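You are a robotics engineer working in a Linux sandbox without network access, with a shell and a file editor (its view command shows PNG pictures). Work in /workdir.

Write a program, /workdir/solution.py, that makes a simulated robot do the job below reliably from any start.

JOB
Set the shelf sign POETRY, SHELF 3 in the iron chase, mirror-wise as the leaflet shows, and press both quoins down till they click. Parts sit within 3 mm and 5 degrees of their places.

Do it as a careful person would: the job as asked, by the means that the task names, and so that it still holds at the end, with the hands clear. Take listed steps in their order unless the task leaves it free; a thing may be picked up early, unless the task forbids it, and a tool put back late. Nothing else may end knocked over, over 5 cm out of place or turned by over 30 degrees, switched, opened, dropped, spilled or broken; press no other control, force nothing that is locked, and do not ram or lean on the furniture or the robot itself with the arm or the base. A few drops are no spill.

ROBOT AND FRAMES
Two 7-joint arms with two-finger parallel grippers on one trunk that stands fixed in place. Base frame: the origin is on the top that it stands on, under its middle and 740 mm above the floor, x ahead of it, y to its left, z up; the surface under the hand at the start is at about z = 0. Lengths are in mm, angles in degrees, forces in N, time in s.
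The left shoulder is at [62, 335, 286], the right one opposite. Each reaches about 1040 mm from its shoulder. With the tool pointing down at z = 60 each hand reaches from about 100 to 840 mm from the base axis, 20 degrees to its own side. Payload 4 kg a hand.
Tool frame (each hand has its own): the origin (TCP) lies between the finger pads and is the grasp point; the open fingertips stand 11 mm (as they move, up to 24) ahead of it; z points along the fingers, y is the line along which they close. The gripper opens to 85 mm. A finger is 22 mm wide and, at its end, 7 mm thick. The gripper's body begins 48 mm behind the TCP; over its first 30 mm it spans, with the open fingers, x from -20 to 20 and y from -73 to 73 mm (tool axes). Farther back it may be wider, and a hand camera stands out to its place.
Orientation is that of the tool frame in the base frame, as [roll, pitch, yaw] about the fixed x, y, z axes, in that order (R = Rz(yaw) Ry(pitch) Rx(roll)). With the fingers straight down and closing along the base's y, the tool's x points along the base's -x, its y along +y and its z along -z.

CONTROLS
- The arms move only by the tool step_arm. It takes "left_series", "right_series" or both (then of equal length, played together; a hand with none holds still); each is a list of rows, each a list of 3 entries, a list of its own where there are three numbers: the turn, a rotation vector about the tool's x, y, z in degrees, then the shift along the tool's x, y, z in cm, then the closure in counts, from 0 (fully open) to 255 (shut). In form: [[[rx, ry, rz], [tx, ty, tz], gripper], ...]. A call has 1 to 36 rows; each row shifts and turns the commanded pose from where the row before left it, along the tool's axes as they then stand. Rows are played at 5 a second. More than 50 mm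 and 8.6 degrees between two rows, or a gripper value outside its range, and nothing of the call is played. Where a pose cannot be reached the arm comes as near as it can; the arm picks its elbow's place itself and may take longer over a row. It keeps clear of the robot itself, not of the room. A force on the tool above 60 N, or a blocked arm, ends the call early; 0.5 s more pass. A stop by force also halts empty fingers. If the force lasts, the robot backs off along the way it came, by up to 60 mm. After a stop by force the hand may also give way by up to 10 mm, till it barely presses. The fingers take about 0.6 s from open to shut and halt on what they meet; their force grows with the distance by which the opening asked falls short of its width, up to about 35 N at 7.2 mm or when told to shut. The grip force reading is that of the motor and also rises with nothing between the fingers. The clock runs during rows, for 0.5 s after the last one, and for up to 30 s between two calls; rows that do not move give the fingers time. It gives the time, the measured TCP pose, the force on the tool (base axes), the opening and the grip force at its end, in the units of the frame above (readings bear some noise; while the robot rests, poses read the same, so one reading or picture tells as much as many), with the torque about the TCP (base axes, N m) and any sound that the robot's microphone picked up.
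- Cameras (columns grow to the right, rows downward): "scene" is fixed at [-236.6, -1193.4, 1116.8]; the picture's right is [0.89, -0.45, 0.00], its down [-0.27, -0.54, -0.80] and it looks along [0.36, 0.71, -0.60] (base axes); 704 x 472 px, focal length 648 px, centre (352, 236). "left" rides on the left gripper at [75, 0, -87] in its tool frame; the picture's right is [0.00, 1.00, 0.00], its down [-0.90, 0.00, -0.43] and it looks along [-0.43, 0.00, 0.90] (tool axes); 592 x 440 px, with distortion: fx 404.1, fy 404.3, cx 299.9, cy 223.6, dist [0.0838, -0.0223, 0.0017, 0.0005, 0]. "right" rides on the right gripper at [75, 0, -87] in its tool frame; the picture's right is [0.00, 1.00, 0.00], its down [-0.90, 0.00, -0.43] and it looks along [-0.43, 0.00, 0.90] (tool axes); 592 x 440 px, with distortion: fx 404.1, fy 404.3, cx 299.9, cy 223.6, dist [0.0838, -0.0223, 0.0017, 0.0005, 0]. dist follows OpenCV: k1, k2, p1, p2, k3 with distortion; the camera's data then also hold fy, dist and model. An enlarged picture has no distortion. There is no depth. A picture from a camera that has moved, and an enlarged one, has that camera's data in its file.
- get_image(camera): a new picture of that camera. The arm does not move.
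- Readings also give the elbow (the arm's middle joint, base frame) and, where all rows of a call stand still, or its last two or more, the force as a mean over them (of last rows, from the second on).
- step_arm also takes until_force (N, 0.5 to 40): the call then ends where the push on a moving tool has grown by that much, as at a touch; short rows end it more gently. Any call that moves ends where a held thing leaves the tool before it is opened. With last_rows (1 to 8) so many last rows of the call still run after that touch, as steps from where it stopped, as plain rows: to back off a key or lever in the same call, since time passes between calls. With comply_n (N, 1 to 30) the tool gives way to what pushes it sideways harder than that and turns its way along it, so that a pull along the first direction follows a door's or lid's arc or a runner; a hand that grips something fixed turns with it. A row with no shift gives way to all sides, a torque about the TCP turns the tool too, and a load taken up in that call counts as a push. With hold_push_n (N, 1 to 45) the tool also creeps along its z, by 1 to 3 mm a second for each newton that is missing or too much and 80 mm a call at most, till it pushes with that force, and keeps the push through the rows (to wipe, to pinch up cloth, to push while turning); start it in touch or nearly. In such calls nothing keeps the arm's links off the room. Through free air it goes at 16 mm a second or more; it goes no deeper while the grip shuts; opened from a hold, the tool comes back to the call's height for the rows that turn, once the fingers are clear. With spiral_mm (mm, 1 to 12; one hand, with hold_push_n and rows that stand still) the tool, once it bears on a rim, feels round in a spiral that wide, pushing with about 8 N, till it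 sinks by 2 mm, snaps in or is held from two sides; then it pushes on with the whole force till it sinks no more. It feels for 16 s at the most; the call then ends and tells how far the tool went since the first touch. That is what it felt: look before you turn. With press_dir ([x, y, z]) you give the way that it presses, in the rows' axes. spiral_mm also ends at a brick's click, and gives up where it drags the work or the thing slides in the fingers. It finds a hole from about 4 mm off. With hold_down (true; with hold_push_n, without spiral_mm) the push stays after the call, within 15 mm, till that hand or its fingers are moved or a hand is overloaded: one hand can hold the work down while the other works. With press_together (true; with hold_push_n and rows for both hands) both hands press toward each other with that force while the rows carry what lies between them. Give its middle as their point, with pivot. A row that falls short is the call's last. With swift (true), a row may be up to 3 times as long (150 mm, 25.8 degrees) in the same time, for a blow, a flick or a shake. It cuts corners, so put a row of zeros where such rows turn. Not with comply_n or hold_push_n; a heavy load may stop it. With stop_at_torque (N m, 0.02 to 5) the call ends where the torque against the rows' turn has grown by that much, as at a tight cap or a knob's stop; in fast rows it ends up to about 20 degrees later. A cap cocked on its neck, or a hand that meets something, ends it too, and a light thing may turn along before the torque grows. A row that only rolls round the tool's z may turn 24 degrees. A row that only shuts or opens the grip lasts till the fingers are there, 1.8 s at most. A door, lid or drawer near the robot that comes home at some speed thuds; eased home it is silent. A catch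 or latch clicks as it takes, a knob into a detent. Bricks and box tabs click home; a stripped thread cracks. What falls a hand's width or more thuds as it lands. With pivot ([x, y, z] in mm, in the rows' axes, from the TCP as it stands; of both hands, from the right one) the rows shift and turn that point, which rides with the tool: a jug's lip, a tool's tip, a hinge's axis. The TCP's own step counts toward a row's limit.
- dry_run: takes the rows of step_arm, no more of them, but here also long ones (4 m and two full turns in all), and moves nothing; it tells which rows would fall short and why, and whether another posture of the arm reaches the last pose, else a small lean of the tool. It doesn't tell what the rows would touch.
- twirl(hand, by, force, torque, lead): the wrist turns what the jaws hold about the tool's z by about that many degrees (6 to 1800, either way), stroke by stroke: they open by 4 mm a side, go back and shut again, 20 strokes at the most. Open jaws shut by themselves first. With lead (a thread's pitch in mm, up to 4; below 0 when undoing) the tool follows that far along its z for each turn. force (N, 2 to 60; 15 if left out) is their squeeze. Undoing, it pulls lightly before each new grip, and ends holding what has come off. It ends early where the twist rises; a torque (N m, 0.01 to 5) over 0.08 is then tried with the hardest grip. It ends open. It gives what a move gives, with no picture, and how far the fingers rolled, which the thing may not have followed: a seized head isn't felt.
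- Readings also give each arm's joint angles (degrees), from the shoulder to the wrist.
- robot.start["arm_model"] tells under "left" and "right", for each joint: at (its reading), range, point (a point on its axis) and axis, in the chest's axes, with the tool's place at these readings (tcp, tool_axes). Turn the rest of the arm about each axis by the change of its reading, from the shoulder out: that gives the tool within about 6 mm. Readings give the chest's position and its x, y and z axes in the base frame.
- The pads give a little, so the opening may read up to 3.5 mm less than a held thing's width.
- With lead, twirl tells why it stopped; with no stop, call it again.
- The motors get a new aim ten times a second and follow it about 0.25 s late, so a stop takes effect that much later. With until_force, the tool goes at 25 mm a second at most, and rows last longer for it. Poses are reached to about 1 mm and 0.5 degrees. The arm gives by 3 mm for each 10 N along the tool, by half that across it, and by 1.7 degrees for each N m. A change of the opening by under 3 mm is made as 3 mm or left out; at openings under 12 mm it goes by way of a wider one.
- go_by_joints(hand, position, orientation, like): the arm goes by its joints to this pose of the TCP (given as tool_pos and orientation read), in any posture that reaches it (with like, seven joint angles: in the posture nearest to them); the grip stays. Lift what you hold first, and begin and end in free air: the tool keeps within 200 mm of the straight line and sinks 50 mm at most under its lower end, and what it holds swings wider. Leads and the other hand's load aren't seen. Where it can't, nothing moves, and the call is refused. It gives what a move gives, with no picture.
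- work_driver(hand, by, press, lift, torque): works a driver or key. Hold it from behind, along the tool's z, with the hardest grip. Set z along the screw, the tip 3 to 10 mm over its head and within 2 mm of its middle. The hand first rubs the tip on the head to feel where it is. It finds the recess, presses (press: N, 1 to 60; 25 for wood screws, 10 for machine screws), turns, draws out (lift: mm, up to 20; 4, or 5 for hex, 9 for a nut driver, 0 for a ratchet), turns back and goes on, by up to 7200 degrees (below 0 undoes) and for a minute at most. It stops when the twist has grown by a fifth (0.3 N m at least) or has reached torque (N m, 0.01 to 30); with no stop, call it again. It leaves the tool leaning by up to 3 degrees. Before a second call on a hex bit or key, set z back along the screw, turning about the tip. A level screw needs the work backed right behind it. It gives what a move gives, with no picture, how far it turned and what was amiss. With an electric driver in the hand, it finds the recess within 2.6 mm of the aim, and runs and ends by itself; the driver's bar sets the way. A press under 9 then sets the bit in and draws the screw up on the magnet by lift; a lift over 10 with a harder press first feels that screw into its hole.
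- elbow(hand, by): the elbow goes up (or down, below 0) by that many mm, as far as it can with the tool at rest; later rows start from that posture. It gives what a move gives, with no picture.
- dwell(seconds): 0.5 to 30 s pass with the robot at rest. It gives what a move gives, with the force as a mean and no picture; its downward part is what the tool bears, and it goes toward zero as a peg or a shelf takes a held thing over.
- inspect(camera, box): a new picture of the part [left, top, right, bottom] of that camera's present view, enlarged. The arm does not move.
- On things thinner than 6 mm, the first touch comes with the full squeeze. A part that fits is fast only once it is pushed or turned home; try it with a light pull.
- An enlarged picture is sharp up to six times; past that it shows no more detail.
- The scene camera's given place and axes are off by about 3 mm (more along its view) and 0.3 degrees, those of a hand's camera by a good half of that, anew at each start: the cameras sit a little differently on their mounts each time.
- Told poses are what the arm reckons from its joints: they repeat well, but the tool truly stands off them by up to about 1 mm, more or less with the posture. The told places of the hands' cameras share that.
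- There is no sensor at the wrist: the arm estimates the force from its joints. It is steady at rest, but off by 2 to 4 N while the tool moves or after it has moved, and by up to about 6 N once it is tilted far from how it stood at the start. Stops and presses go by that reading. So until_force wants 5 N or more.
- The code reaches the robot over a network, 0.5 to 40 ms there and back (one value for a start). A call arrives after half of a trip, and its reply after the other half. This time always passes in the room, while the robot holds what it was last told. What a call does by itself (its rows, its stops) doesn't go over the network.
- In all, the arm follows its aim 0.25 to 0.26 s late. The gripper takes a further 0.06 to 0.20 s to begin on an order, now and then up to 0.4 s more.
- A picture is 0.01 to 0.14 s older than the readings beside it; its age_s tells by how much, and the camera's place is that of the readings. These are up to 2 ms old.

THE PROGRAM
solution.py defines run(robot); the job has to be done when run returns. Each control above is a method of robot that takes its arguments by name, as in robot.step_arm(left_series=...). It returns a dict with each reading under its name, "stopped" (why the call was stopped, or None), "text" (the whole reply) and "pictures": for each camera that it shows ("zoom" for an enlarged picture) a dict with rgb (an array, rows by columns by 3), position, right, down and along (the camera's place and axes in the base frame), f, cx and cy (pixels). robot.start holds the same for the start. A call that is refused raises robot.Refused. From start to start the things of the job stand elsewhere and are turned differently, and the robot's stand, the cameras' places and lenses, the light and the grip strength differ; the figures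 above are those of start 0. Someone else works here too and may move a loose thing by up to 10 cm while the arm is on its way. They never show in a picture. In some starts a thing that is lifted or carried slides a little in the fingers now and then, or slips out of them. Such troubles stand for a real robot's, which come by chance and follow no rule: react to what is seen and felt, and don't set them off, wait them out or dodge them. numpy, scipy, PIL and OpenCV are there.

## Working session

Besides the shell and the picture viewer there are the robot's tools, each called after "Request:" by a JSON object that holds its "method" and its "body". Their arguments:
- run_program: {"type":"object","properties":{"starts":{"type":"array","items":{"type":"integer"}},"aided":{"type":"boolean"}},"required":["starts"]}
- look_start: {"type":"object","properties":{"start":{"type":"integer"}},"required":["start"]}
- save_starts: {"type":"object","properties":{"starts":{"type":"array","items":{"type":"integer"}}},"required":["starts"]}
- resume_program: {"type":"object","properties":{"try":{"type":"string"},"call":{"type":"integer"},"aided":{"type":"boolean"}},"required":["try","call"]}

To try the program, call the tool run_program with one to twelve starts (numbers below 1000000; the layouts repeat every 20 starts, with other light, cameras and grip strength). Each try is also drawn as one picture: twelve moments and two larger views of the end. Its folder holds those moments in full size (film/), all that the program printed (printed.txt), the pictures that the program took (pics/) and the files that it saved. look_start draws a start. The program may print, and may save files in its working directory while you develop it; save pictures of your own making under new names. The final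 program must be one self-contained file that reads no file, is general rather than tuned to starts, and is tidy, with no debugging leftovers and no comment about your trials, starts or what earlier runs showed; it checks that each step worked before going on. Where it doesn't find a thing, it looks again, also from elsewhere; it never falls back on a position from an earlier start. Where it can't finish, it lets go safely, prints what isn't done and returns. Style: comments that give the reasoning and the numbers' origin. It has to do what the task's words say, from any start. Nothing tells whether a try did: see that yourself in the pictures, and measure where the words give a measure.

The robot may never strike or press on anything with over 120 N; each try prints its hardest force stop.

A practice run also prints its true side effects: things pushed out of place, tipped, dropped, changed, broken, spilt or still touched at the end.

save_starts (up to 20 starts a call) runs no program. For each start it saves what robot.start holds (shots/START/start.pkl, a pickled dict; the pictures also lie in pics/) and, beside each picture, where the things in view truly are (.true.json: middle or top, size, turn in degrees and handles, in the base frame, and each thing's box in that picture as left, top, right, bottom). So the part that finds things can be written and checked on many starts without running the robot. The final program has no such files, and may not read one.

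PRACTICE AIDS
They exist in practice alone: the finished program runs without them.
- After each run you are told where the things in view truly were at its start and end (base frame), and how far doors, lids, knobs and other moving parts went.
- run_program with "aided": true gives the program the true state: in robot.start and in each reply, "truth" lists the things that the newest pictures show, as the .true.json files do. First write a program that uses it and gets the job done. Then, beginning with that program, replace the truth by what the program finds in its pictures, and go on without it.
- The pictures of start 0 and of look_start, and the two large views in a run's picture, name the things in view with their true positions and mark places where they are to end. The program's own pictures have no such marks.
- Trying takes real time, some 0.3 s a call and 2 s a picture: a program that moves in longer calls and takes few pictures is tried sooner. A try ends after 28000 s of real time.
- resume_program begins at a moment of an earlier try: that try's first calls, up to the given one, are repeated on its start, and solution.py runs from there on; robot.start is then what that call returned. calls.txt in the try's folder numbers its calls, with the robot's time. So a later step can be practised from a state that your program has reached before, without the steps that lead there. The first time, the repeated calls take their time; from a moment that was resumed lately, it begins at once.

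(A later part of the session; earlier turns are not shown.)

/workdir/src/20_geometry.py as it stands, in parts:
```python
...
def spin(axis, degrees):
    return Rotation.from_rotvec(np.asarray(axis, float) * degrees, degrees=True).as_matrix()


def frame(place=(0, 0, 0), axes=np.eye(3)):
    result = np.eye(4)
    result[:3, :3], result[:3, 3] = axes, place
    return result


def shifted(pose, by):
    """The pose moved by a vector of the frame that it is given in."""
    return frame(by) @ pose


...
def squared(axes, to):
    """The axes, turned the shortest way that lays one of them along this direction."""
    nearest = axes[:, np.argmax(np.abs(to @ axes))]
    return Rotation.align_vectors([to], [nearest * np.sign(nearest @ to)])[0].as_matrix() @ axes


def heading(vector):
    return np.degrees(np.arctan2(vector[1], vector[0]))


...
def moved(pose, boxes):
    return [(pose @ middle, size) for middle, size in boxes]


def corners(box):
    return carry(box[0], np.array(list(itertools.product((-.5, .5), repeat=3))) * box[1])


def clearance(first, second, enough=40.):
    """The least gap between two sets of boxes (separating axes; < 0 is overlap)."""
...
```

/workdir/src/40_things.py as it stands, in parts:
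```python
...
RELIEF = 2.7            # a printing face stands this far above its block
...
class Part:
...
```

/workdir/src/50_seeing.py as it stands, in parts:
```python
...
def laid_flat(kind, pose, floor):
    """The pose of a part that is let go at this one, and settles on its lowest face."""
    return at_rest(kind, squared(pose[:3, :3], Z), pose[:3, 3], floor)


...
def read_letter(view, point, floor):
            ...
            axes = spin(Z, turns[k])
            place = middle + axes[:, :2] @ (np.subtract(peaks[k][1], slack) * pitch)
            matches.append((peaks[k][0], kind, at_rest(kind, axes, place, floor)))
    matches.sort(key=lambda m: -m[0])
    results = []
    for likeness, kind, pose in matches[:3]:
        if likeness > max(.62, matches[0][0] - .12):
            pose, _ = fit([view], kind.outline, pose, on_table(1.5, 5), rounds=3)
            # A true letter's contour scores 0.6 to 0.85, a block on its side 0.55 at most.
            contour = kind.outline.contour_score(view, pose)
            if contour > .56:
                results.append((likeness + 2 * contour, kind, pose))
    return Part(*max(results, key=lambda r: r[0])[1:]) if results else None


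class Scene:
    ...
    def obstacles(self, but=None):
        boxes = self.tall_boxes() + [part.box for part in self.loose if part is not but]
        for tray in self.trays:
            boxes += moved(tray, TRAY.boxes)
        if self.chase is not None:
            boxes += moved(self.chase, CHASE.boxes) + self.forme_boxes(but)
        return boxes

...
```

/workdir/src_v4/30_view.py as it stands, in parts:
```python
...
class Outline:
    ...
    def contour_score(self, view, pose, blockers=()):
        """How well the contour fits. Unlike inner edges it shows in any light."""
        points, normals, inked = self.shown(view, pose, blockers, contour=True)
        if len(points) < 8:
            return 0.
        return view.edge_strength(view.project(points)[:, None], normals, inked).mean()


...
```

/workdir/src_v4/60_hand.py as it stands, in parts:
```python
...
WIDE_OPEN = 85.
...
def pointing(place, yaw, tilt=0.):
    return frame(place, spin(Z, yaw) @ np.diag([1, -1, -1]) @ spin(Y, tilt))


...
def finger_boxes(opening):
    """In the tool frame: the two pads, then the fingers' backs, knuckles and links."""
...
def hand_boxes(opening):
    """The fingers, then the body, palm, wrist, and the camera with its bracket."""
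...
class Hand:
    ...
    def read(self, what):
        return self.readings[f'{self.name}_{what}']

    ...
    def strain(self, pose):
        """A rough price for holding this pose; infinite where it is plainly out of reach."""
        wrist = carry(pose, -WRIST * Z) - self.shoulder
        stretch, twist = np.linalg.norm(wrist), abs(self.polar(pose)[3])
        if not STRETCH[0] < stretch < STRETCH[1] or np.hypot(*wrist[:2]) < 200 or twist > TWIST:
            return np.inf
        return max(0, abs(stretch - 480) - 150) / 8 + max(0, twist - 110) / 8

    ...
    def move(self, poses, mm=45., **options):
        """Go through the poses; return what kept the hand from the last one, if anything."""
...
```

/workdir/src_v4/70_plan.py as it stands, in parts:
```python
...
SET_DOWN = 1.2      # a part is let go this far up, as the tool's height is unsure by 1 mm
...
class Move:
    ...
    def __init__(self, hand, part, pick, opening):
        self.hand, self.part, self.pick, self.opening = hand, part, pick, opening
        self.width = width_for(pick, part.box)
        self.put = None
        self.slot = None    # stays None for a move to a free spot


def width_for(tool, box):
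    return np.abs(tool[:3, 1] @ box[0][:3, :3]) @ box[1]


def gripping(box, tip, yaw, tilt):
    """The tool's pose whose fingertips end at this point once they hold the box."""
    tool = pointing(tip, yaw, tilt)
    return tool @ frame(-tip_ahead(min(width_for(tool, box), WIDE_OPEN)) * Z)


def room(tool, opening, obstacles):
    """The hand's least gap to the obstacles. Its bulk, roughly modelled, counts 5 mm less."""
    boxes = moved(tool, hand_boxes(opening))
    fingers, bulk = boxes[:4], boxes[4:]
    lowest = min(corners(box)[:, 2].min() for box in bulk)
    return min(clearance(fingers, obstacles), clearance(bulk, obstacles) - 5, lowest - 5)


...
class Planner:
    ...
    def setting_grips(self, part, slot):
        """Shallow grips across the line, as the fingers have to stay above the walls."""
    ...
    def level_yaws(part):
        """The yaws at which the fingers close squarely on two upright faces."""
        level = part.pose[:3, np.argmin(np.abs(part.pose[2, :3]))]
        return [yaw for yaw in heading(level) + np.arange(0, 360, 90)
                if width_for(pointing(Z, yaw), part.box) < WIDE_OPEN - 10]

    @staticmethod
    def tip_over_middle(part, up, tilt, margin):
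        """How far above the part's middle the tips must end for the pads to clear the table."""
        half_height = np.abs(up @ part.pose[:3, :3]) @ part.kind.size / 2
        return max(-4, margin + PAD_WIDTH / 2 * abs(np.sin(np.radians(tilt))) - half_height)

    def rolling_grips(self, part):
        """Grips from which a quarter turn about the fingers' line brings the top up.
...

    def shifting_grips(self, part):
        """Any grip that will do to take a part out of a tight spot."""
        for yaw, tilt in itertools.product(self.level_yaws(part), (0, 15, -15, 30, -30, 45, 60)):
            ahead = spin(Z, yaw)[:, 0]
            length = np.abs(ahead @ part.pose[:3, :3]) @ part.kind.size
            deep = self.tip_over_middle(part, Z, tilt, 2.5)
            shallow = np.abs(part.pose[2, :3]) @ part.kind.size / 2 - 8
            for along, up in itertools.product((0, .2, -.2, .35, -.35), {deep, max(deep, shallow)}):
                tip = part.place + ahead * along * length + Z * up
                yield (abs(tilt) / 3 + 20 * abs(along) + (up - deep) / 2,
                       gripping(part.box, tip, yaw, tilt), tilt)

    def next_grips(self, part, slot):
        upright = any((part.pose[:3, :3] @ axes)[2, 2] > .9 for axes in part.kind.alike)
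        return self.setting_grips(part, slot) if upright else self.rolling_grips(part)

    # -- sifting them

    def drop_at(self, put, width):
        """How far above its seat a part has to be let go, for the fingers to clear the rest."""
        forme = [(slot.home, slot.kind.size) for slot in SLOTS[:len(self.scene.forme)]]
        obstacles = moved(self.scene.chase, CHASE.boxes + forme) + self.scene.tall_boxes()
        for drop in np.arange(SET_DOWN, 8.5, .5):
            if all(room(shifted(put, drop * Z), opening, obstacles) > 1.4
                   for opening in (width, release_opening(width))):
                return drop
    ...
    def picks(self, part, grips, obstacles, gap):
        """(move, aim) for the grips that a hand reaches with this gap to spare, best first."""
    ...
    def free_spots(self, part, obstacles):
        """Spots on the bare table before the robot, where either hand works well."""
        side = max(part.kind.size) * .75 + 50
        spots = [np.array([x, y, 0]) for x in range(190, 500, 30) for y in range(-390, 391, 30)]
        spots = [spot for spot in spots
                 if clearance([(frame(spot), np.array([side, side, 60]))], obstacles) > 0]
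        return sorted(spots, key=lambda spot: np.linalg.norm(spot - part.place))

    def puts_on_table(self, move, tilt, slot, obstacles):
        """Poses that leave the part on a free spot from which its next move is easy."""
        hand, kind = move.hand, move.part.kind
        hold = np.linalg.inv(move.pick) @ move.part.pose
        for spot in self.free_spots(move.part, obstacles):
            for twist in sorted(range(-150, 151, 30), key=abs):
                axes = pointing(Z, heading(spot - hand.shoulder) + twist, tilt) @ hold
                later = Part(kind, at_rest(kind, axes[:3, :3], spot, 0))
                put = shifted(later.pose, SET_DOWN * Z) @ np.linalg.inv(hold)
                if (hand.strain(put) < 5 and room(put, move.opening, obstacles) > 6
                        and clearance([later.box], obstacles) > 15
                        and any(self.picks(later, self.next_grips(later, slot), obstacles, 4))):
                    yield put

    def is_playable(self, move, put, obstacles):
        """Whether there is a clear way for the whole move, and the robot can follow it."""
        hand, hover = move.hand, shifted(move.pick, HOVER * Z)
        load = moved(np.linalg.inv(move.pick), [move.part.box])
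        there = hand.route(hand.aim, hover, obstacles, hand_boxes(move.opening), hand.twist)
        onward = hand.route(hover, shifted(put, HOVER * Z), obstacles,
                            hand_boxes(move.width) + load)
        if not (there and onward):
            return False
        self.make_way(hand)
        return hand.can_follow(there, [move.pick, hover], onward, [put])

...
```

```bash
cd /workdir && python3 - <<'EOF'
def sub(path, old, new):
    s=open(path).read()
    assert s.count(old)==1, (path, s.count(old), old[:60])
    open(path,'w').write(s.replace(old,new))
sub('src/50_seeing.py','''            # A true letter's contour scores 0.6 to 0.85, a block on its side 0.55 at most.
            contour = kind.outline.contour_score(view, pose)
            if contour > .56:''','''            # A true letter's contour scores 0.7 to 0.85, a block on its side 0.55 at most.
            contour = kind.outline.contour_score(view, pose)
            if contour > .6:''')

P='src/70_plan.py'
sub(P,'''        self.width = width_for(pick, part.box)
        self.put = None
''','''        # The part's pose in the tool frame, once the pads have centred it and turned it square.
        hold = np.linalg.inv(pick) @ part.pose
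        self.hold = frame(hold[:3, 3] * (X + Z), squared(hold[:3, :3], Y))
        self.width = width_for(frame(), (self.hold, part.kind.size))
        self.put = None
''')
sub(P,'''def room(tool, opening, obstacles):
    """The hand's least gap to the obstacles. Its bulk, roughly modelled, counts 5 mm less."""
    boxes = moved(tool, hand_boxes(opening))
    fingers, bulk = boxes[:4], boxes[4:]
    lowest = min(corners(box)[:, 2].min() for box in bulk)
    return min(clearance(fingers, obstacles), clearance(bulk, obstacles) - 5, lowest - 5)
''','''def lowest(boxes):
    return min(corners(box)[:, 2].min() for box in boxes)


def room(tool, opening, obstacles):
    """The hand's least gap to the obstacles. Its bulk, roughly modelled, counts 5 mm less."""
    boxes = moved(tool, hand_boxes(opening))
    fingers, bulk = boxes[:4], boxes[4:]
    return min(clearance(fingers, obstacles), clearance(bulk, obstacles) - 5, lowest(bulk) - 5)
''')
sub(P,'''        """The yaws at which the fingers close squarely on two upright faces."""
        level = part.pose[:3, np.argmin(np.abs(part.pose[2, :3]))]
        return [yaw for yaw in heading(level) + np.arange(0, 360, 90)
                if width_for(pointing(Z, yaw), part.box) < WIDE_OPEN - 10]
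''','''        """The yaws at which the fingers close on two faces that are within 25 degrees of upright."""
        return [heading(axis) + turn for axis, width in zip(part.pose[:3, :3].T, part.kind.size)
                if abs(axis[2]) < .42 and width < WIDE_OPEN - 10 for turn in (90, 270)]
''')
sub(P,'''            for along, up in itertools.product((0, .2, -.2, .35, -.35), {deep, max(deep, shallow)}):
                tip = part.place + ahead * along * length + Z * up
                yield (abs(tilt) / 3 + 20 * abs(along) + (up - deep) / 2,
                       gripping(part.box, tip, yaw, tilt), tilt)

    def next_grips(self, part, slot):
        upright = any((part.pose[:3, :3] @ axes)[2, 2] > .9 for axes in part.kind.alike)
        return self.setting_grips(part, slot) if upright else self.rolling_grips(part)
''','''''')
s=open(P).read()
a=s.index('    def shifting_grips(self, part):'); b=s.index('    # -- sifting them')
s=s[:a]+'''    def shifting_grips(self, part):
        """Any grip that will do to take a part out of a tight spot."""
        for yaw, tilt in itertools.product(self.level_yaws(part), (0, 15, -15, 30, -30, 45, 60)):
            # Of its own axes, the one along the pads' width, and the one that is nearest up.
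            ahead, up = (np.argmax(np.abs(way @ part.pose[:3, :3]))
                         for way in (spin(Z, yaw)[:, 0], Z))
            length = part.kind.size[ahead]
            deep = self.tip_over_middle(part, Z, tilt, 2.5)
            shallow = part.kind.size[up] / 2 - 5 - RELIEF * (part.kind.is_letter and up == 2)
            # At least 7 mm of the pads' width stay on the part.
            offsets = np.linspace(-1, 1, 7 + 4 * (length > 60)) * min(length / 2 + 4, 40)
            for along, height in itertools.product(offsets, {deep, max(deep, shallow)}):
                tip = part.place + part.pose[:3, ahead] * along + Z * height
                yield (abs(tilt) / 3 + 25 * abs(along) / length + (height - deep) / 2,
                       gripping(part.box, tip, yaw, tilt), tilt)

    def next_grips(self, part, slot):
        """The grips that bring it on. Of a fallen quoin, foot and top aren't known yet."""
        if part.is_upright:
            return () if part.has_fallen else self.setting_grips(part, slot)
        if part.is_flat and not (part.has_fallen and part.kind.is_quoin):
            return self.rolling_grips(part)
        return ()

'''+s[b:]
a=s.index('    def puts_on_table('); b=s.index('    def is_playable(')
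s=s[:a]+'''    def puts_on_table(self, move, tilt, slot, obstacles):
        """Poses that leave the part flat on a free spot from which its next move is easy."""
        hand, kind = move.hand, move.part.kind
        for spot in self.free_spots(move.part, obstacles):
            for twist in sorted(range(-150, 151, 30), key=abs):
                pose = pointing(spot, heading(spot - hand.shoulder) + twist, tilt) @ move.hold
                later = Part(kind, laid_flat(kind, frame(spot, pose[:3, :3]), 0))
                put = later.pose @ np.linalg.inv(move.hold)
                pads = lowest(moved(put, finger_boxes(move.width)))
                put = shifted(put, (SET_DOWN + max(0, 1 - pads)) * Z)
                if (hand.strain(put) < 5 and room(put, move.opening, obstacles) > 6
                        and clearance([later.box], obstacles) > 15
                        and any(self.picks(later, self.next_grips(later, slot), obstacles, 4))):
                    yield put

'''+s[b:]
s=s.replace("        load = moved(np.linalg.inv(move.pick), [move.part.box])\n","")
s=s.replace("hand_boxes(move.width) + load)","hand_boxes(move.width) + [(move.hold, move.part.kind.size)])")
open(P,'w').write(s)
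EOF
sed -n 60,135p src/70_plan.py
```

```text
def width_for(tool, box):
    return np.abs(tool[:3, 1] @ box[0][:3, :3]) @ box[1]


def gripping(box, tip, yaw, tilt):
    """The tool's pose whose fingertips end at this point once they hold the box."""
    tool = pointing(tip, yaw, tilt)
    return tool @ frame(-tip_ahead(min(width_for(tool, box), WIDE_OPEN)) * Z)


def lowest(boxes):
    return min(corners(box)[:, 2].min() for box in boxes)


def room(tool, opening, obstacles):
    """The hand's least gap to the obstacles. Its bulk, roughly modelled, counts 5 mm less."""
    boxes = moved(tool, hand_boxes(opening))
    fingers, bulk = boxes[:4], boxes[4:]
    return min(clearance(fingers, obstacles), clearance(bulk, obstacles) - 5, lowest(bulk) - 5)


def release_opening(width):
    return min(WIDE_OPEN, width + 6)


class Planner:
    def __init__(self, scene, hands, make_way):
        self.scene, self.hands, self.make_way = scene, hands, make_way

    # -- grips: each is (price, tool pose, the tool's pose at the slot or its tilt at a spot)

    def setting_grips(self, part, slot):
        """Shallow grips across the line, as the fingers have to stay above the walls."""
        kind = part.kind
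        depth = 5.5 + RELIEF * kind.is_letter
        poses = [pose for pose in (part.pose @ frame(axes=axes) for axes in kind.alike)
                 if pose[2, 2] > .9]
        for offset, yaw, tilt in itertools.product(slot.offsets, (0, 180), (0, 12, -12, 24, -24)):
            grip = gripping((frame(), kind.size), (offset, 0, kind.size[2] / 2 - depth), yaw, tilt)
            price = abs(tilt) / 2 + abs(offset - slot.offsets[0]) / 3
            for pose in poses:
                yield price, pose @ grip, self.scene.chase @ slot.release @ grip

    @staticmethod
    def level_yaws(part):
        """The yaws at which the fingers close on two faces that are within 25 degrees of upright."""
        return [heading(axis) + turn for axis, width in zip(part.pose[:3, :3].T, part.kind.size)
                if abs(axis[2]) < .42 and width < WIDE_OPEN - 10 for turn in (90, 270)]

    @staticmethod
    def tip_over_middle(part, up, tilt, margin):
        """How far above the part's middle the tips must end for the pads to clear the table."""
        half_height = np.abs(up @ part.pose[:3, :3]) @ part.kind.size / 2
        return max(-4, margin + PAD_WIDTH / 2 * abs(np.sin(np.radians(tilt))) - half_height)

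    def rolling_grips(self, part):
        """Grips from which a quarter turn about the fingers' line brings the top up.

        The hand starts low on the camera's side and ends with the camera on top.
        """
        tops = [part.pose[:3, :3] @ axes[:, 2] for axes in part.kind.alike]
        for yaw, tilt in itertools.product(self.level_yaws(part), (-30, -24, -36)):
            ahead = spin(Z, yaw)[:, 0]
            if all(top[2] < -.9 for top in tops) or any(top @ ahead > .9 for top in tops):
                tip = (part.place + Z * self.tip_over_middle(part, Z, tilt, 1.5)
                       + ahead * self.tip_over_middle(part, ahead, tilt + 90, 1.5))
                yield abs(tilt + 30) / 2, gripping(part.box, tip, yaw, tilt), tilt + 90

    def shifting_grips(self, part):
        """Any grip that will do to take a part out of a tight spot."""
        for yaw, tilt in itertools.product(self.level_yaws(part), (0, 15, -15, 30, -30, 45, 60)):
            # Of its own axes, the one along the pads' width, and the one that is nearest up.
            ahead, up = (np.argmax(np.abs(way @ part.pose[:3, :3]))
                         for way in (spin(Z, yaw)[:, 0], Z))
            length = part.kind.size[ahead]
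```

```bash
cd /workdir && diff -rq src src_v4; sed -n 128,245p src/70_plan.py
```

```text
Files src/20_geometry.py and src_v4/20_geometry.py differ
Files src/40_things.py and src_v4/40_things.py differ
Files src/50_seeing.py and src_v4/50_seeing.py differ
Files src/70_plan.py and src_v4/70_plan.py differ

    def shifting_grips(self, part):
        """Any grip that will do to take a part out of a tight spot."""
        for yaw, tilt in itertools.product(self.level_yaws(part), (0, 15, -15, 30, -30, 45, 60)):
            # Of its own axes, the one along the pads' width, and the one that is nearest up.
            ahead, up = (np.argmax(np.abs(way @ part.pose[:3, :3]))
                         for way in (spin(Z, yaw)[:, 0], Z))
            length = part.kind.size[ahead]
            deep = self.tip_over_middle(part, Z, tilt, 2.5)
            shallow = part.kind.size[up] / 2 - 5 - RELIEF * (part.kind.is_letter and up == 2)
            # At least 7 mm of the pads' width stay on the part.
            offsets = np.linspace(-1, 1, 7 + 4 * (length > 60)) * min(length / 2 + 4, 40)
            for along, height in itertools.product(offsets, {deep, max(deep, shallow)}):
                tip = part.place + part.pose[:3, ahead] * along + Z * height
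                yield (abs(tilt) / 3 + 25 * abs(along) / length + (height - deep) / 2,
                       gripping(part.box, tip, yaw, tilt), tilt)

    def next_grips(self, part, slot):
        """The grips that bring it on. Of a fallen quoin, foot and top aren't known yet."""
        if part.is_upright:
            return () if part.has_fallen else self.setting_grips(part, slot)
        if part.is_flat and not (part.has_fallen and part.kind.is_quoin):
            return self.rolling_grips(part)
        return ()

    # -- sifting them

    def drop_at(self, put, width):
        """How far above its seat a part has to be let go, for the fingers to clear the rest."""
        forme = [(slot.home, slot.kind.size) for slot in SLOTS[:len(self.scene.forme)]]
        obstacles = moved(self.scene.chase, CHASE.boxes + forme) + self.scene.tall_boxes()
        for drop in np.arange(SET_DOWN, 8.5, .5):
            if all(room(shifted(put, drop * Z), opening, obstacles) > 1.4
                   for opening in (width, release_opening(width))):
                return drop
        return None

    def picks(self, part, grips, obstacles, gap):
        """(move, aim) for the grips that a hand reaches with this gap to spare, best first."""
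        priced = []
        for (price, pick, aim), hand in itertools.product(grips, self.hands):
            price += hand.strain(pick) + (hand.strain(aim) if np.ndim(aim) else 0)
            # Changing hands, and winding the wrist, take time.
            price += 5 * hand.parked + abs(hand.polar(pick)[3] - hand.twist) / 100
            if price < np.inf:
                priced.append((price, hand, pick, aim))
        for _, hand, pick, aim in sorted(priced, key=lambda entry: entry[0]):
            width = width_for(pick, part.box)
            opening = next((opening for opening in np.minimum(WIDE_OPEN, [width + 16, width + 9])
                            if min(room(shifted(pick, up * Z), opening, obstacles)
                                   for up in (0, HOVER)) > gap), None)
            if opening and (not np.ndim(aim) or self.drop_at(aim, width)):
                yield Move(hand, part, pick, opening), aim

    def free_spots(self, part, obstacles):
        """Spots on the bare table before the robot, where either hand works well."""
        side = max(part.kind.size) * .75 + 50
        spots = [np.array([x, y, 0]) for x in range(190, 500, 30) for y in range(-390, 391, 30)]
        spots = [spot for spot in spots
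                 if clearance([(frame(spot), np.array([side, side, 60]))], obstacles) > 0]
        return sorted(spots, key=lambda spot: np.linalg.norm(spot - part.place))

    def puts_on_table(self, move, tilt, slot, obstacles):
        """Poses that leave the part flat on a free spot from which its next move is easy."""
        hand, kind = move.hand, move.part.kind
        for spot in self.free_spots(move.part, obstacles):
            for twist in sorted(range(-150, 151, 30), key=abs):
                pose = pointing(spot, heading(spot - hand.shoulder) + twist, tilt) @ move.hold
                later = Part(kind, laid_flat(kind, frame(spot, pose[:3, :3]), 0))
                put = later.pose @ np.linalg.inv(move.hold)
                pads = lowest(moved(put, finger_boxes(move.width)))
                put = shifted(put, (SET_DOWN + max(0, 1 - pads)) * Z)
                if (hand.strain(put) < 5 and room(put, move.opening, obstacles) > 6
                        and clearance([later.box], obstacles) > 15
                        and any(self.picks(later, self.next_grips(later, slot), obstacles, 4))):
                    yield put

    def is_playable(self, move, put, obstacles):
        """Whether there is a clear way for the whole move, and the robot can follow it."""
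        hand, hover = move.hand, shifted(move.pick, HOVER * Z)
        there = hand.route(hand.aim, hover, obstacles, hand_boxes(move.opening), hand.twist)
        onward = hand.route(hover, shifted(put, HOVER * Z), obstacles,
                            hand_boxes(move.width) + [(move.hold, move.part.kind.size)])
        if not (there and onward):
            return False
        self.make_way(hand)
        return hand.can_follow(there, [move.pick, hover], onward, [put])

    def plan(self, part, slot):
        """The part's next move: to its slot or the right way up, else out of its corner."""
        obstacles = self.scene.obstacles(but=part)
        for grips, gap in ((self.next_grips(part, slot), 3), (self.shifting_grips(part), 3),
                           (self.next_grips(part, slot), 1), (self.shifting_grips(part), 1)):
            for move, aim in itertools.islice(self.picks(part, grips, obstacles, gap), 24):
                if np.ndim(aim):
                    puts, move.slot = [shifted(aim, self.drop_at(aim, move.width) * Z)], slot
                else:
                    puts = itertools.islice(self.puts_on_table(move, aim, slot, obstacles), 0, 40, 8)
                for move.put in puts:
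                    if self.is_playable(move, move.put, obstacles):
                        return move
        return None

    def reach_any(self, options):
        """The first (hand, pose, way there) of these (price, hand, pose) that can be played."""
        obstacles = self.scene.obstacles()
        priced = [(price + hand.strain(pose) + 5 * hand.parked, hand, pose)
                  for price, hand, pose in options]
        for price, hand, pose in sorted(priced, key=lambda entry: entry[0]):
            if price < np.inf and room(pose, WIDE_OPEN, obstacles) > 5:
                way = hand.route(hand.aim, pose, obstacles, hand_boxes(WIDE_OPEN), hand.twist)
                if way:
                    self.make_way(hand)
                    if hand.can_follow(way):
                        return hand, pose, way
        return None
```

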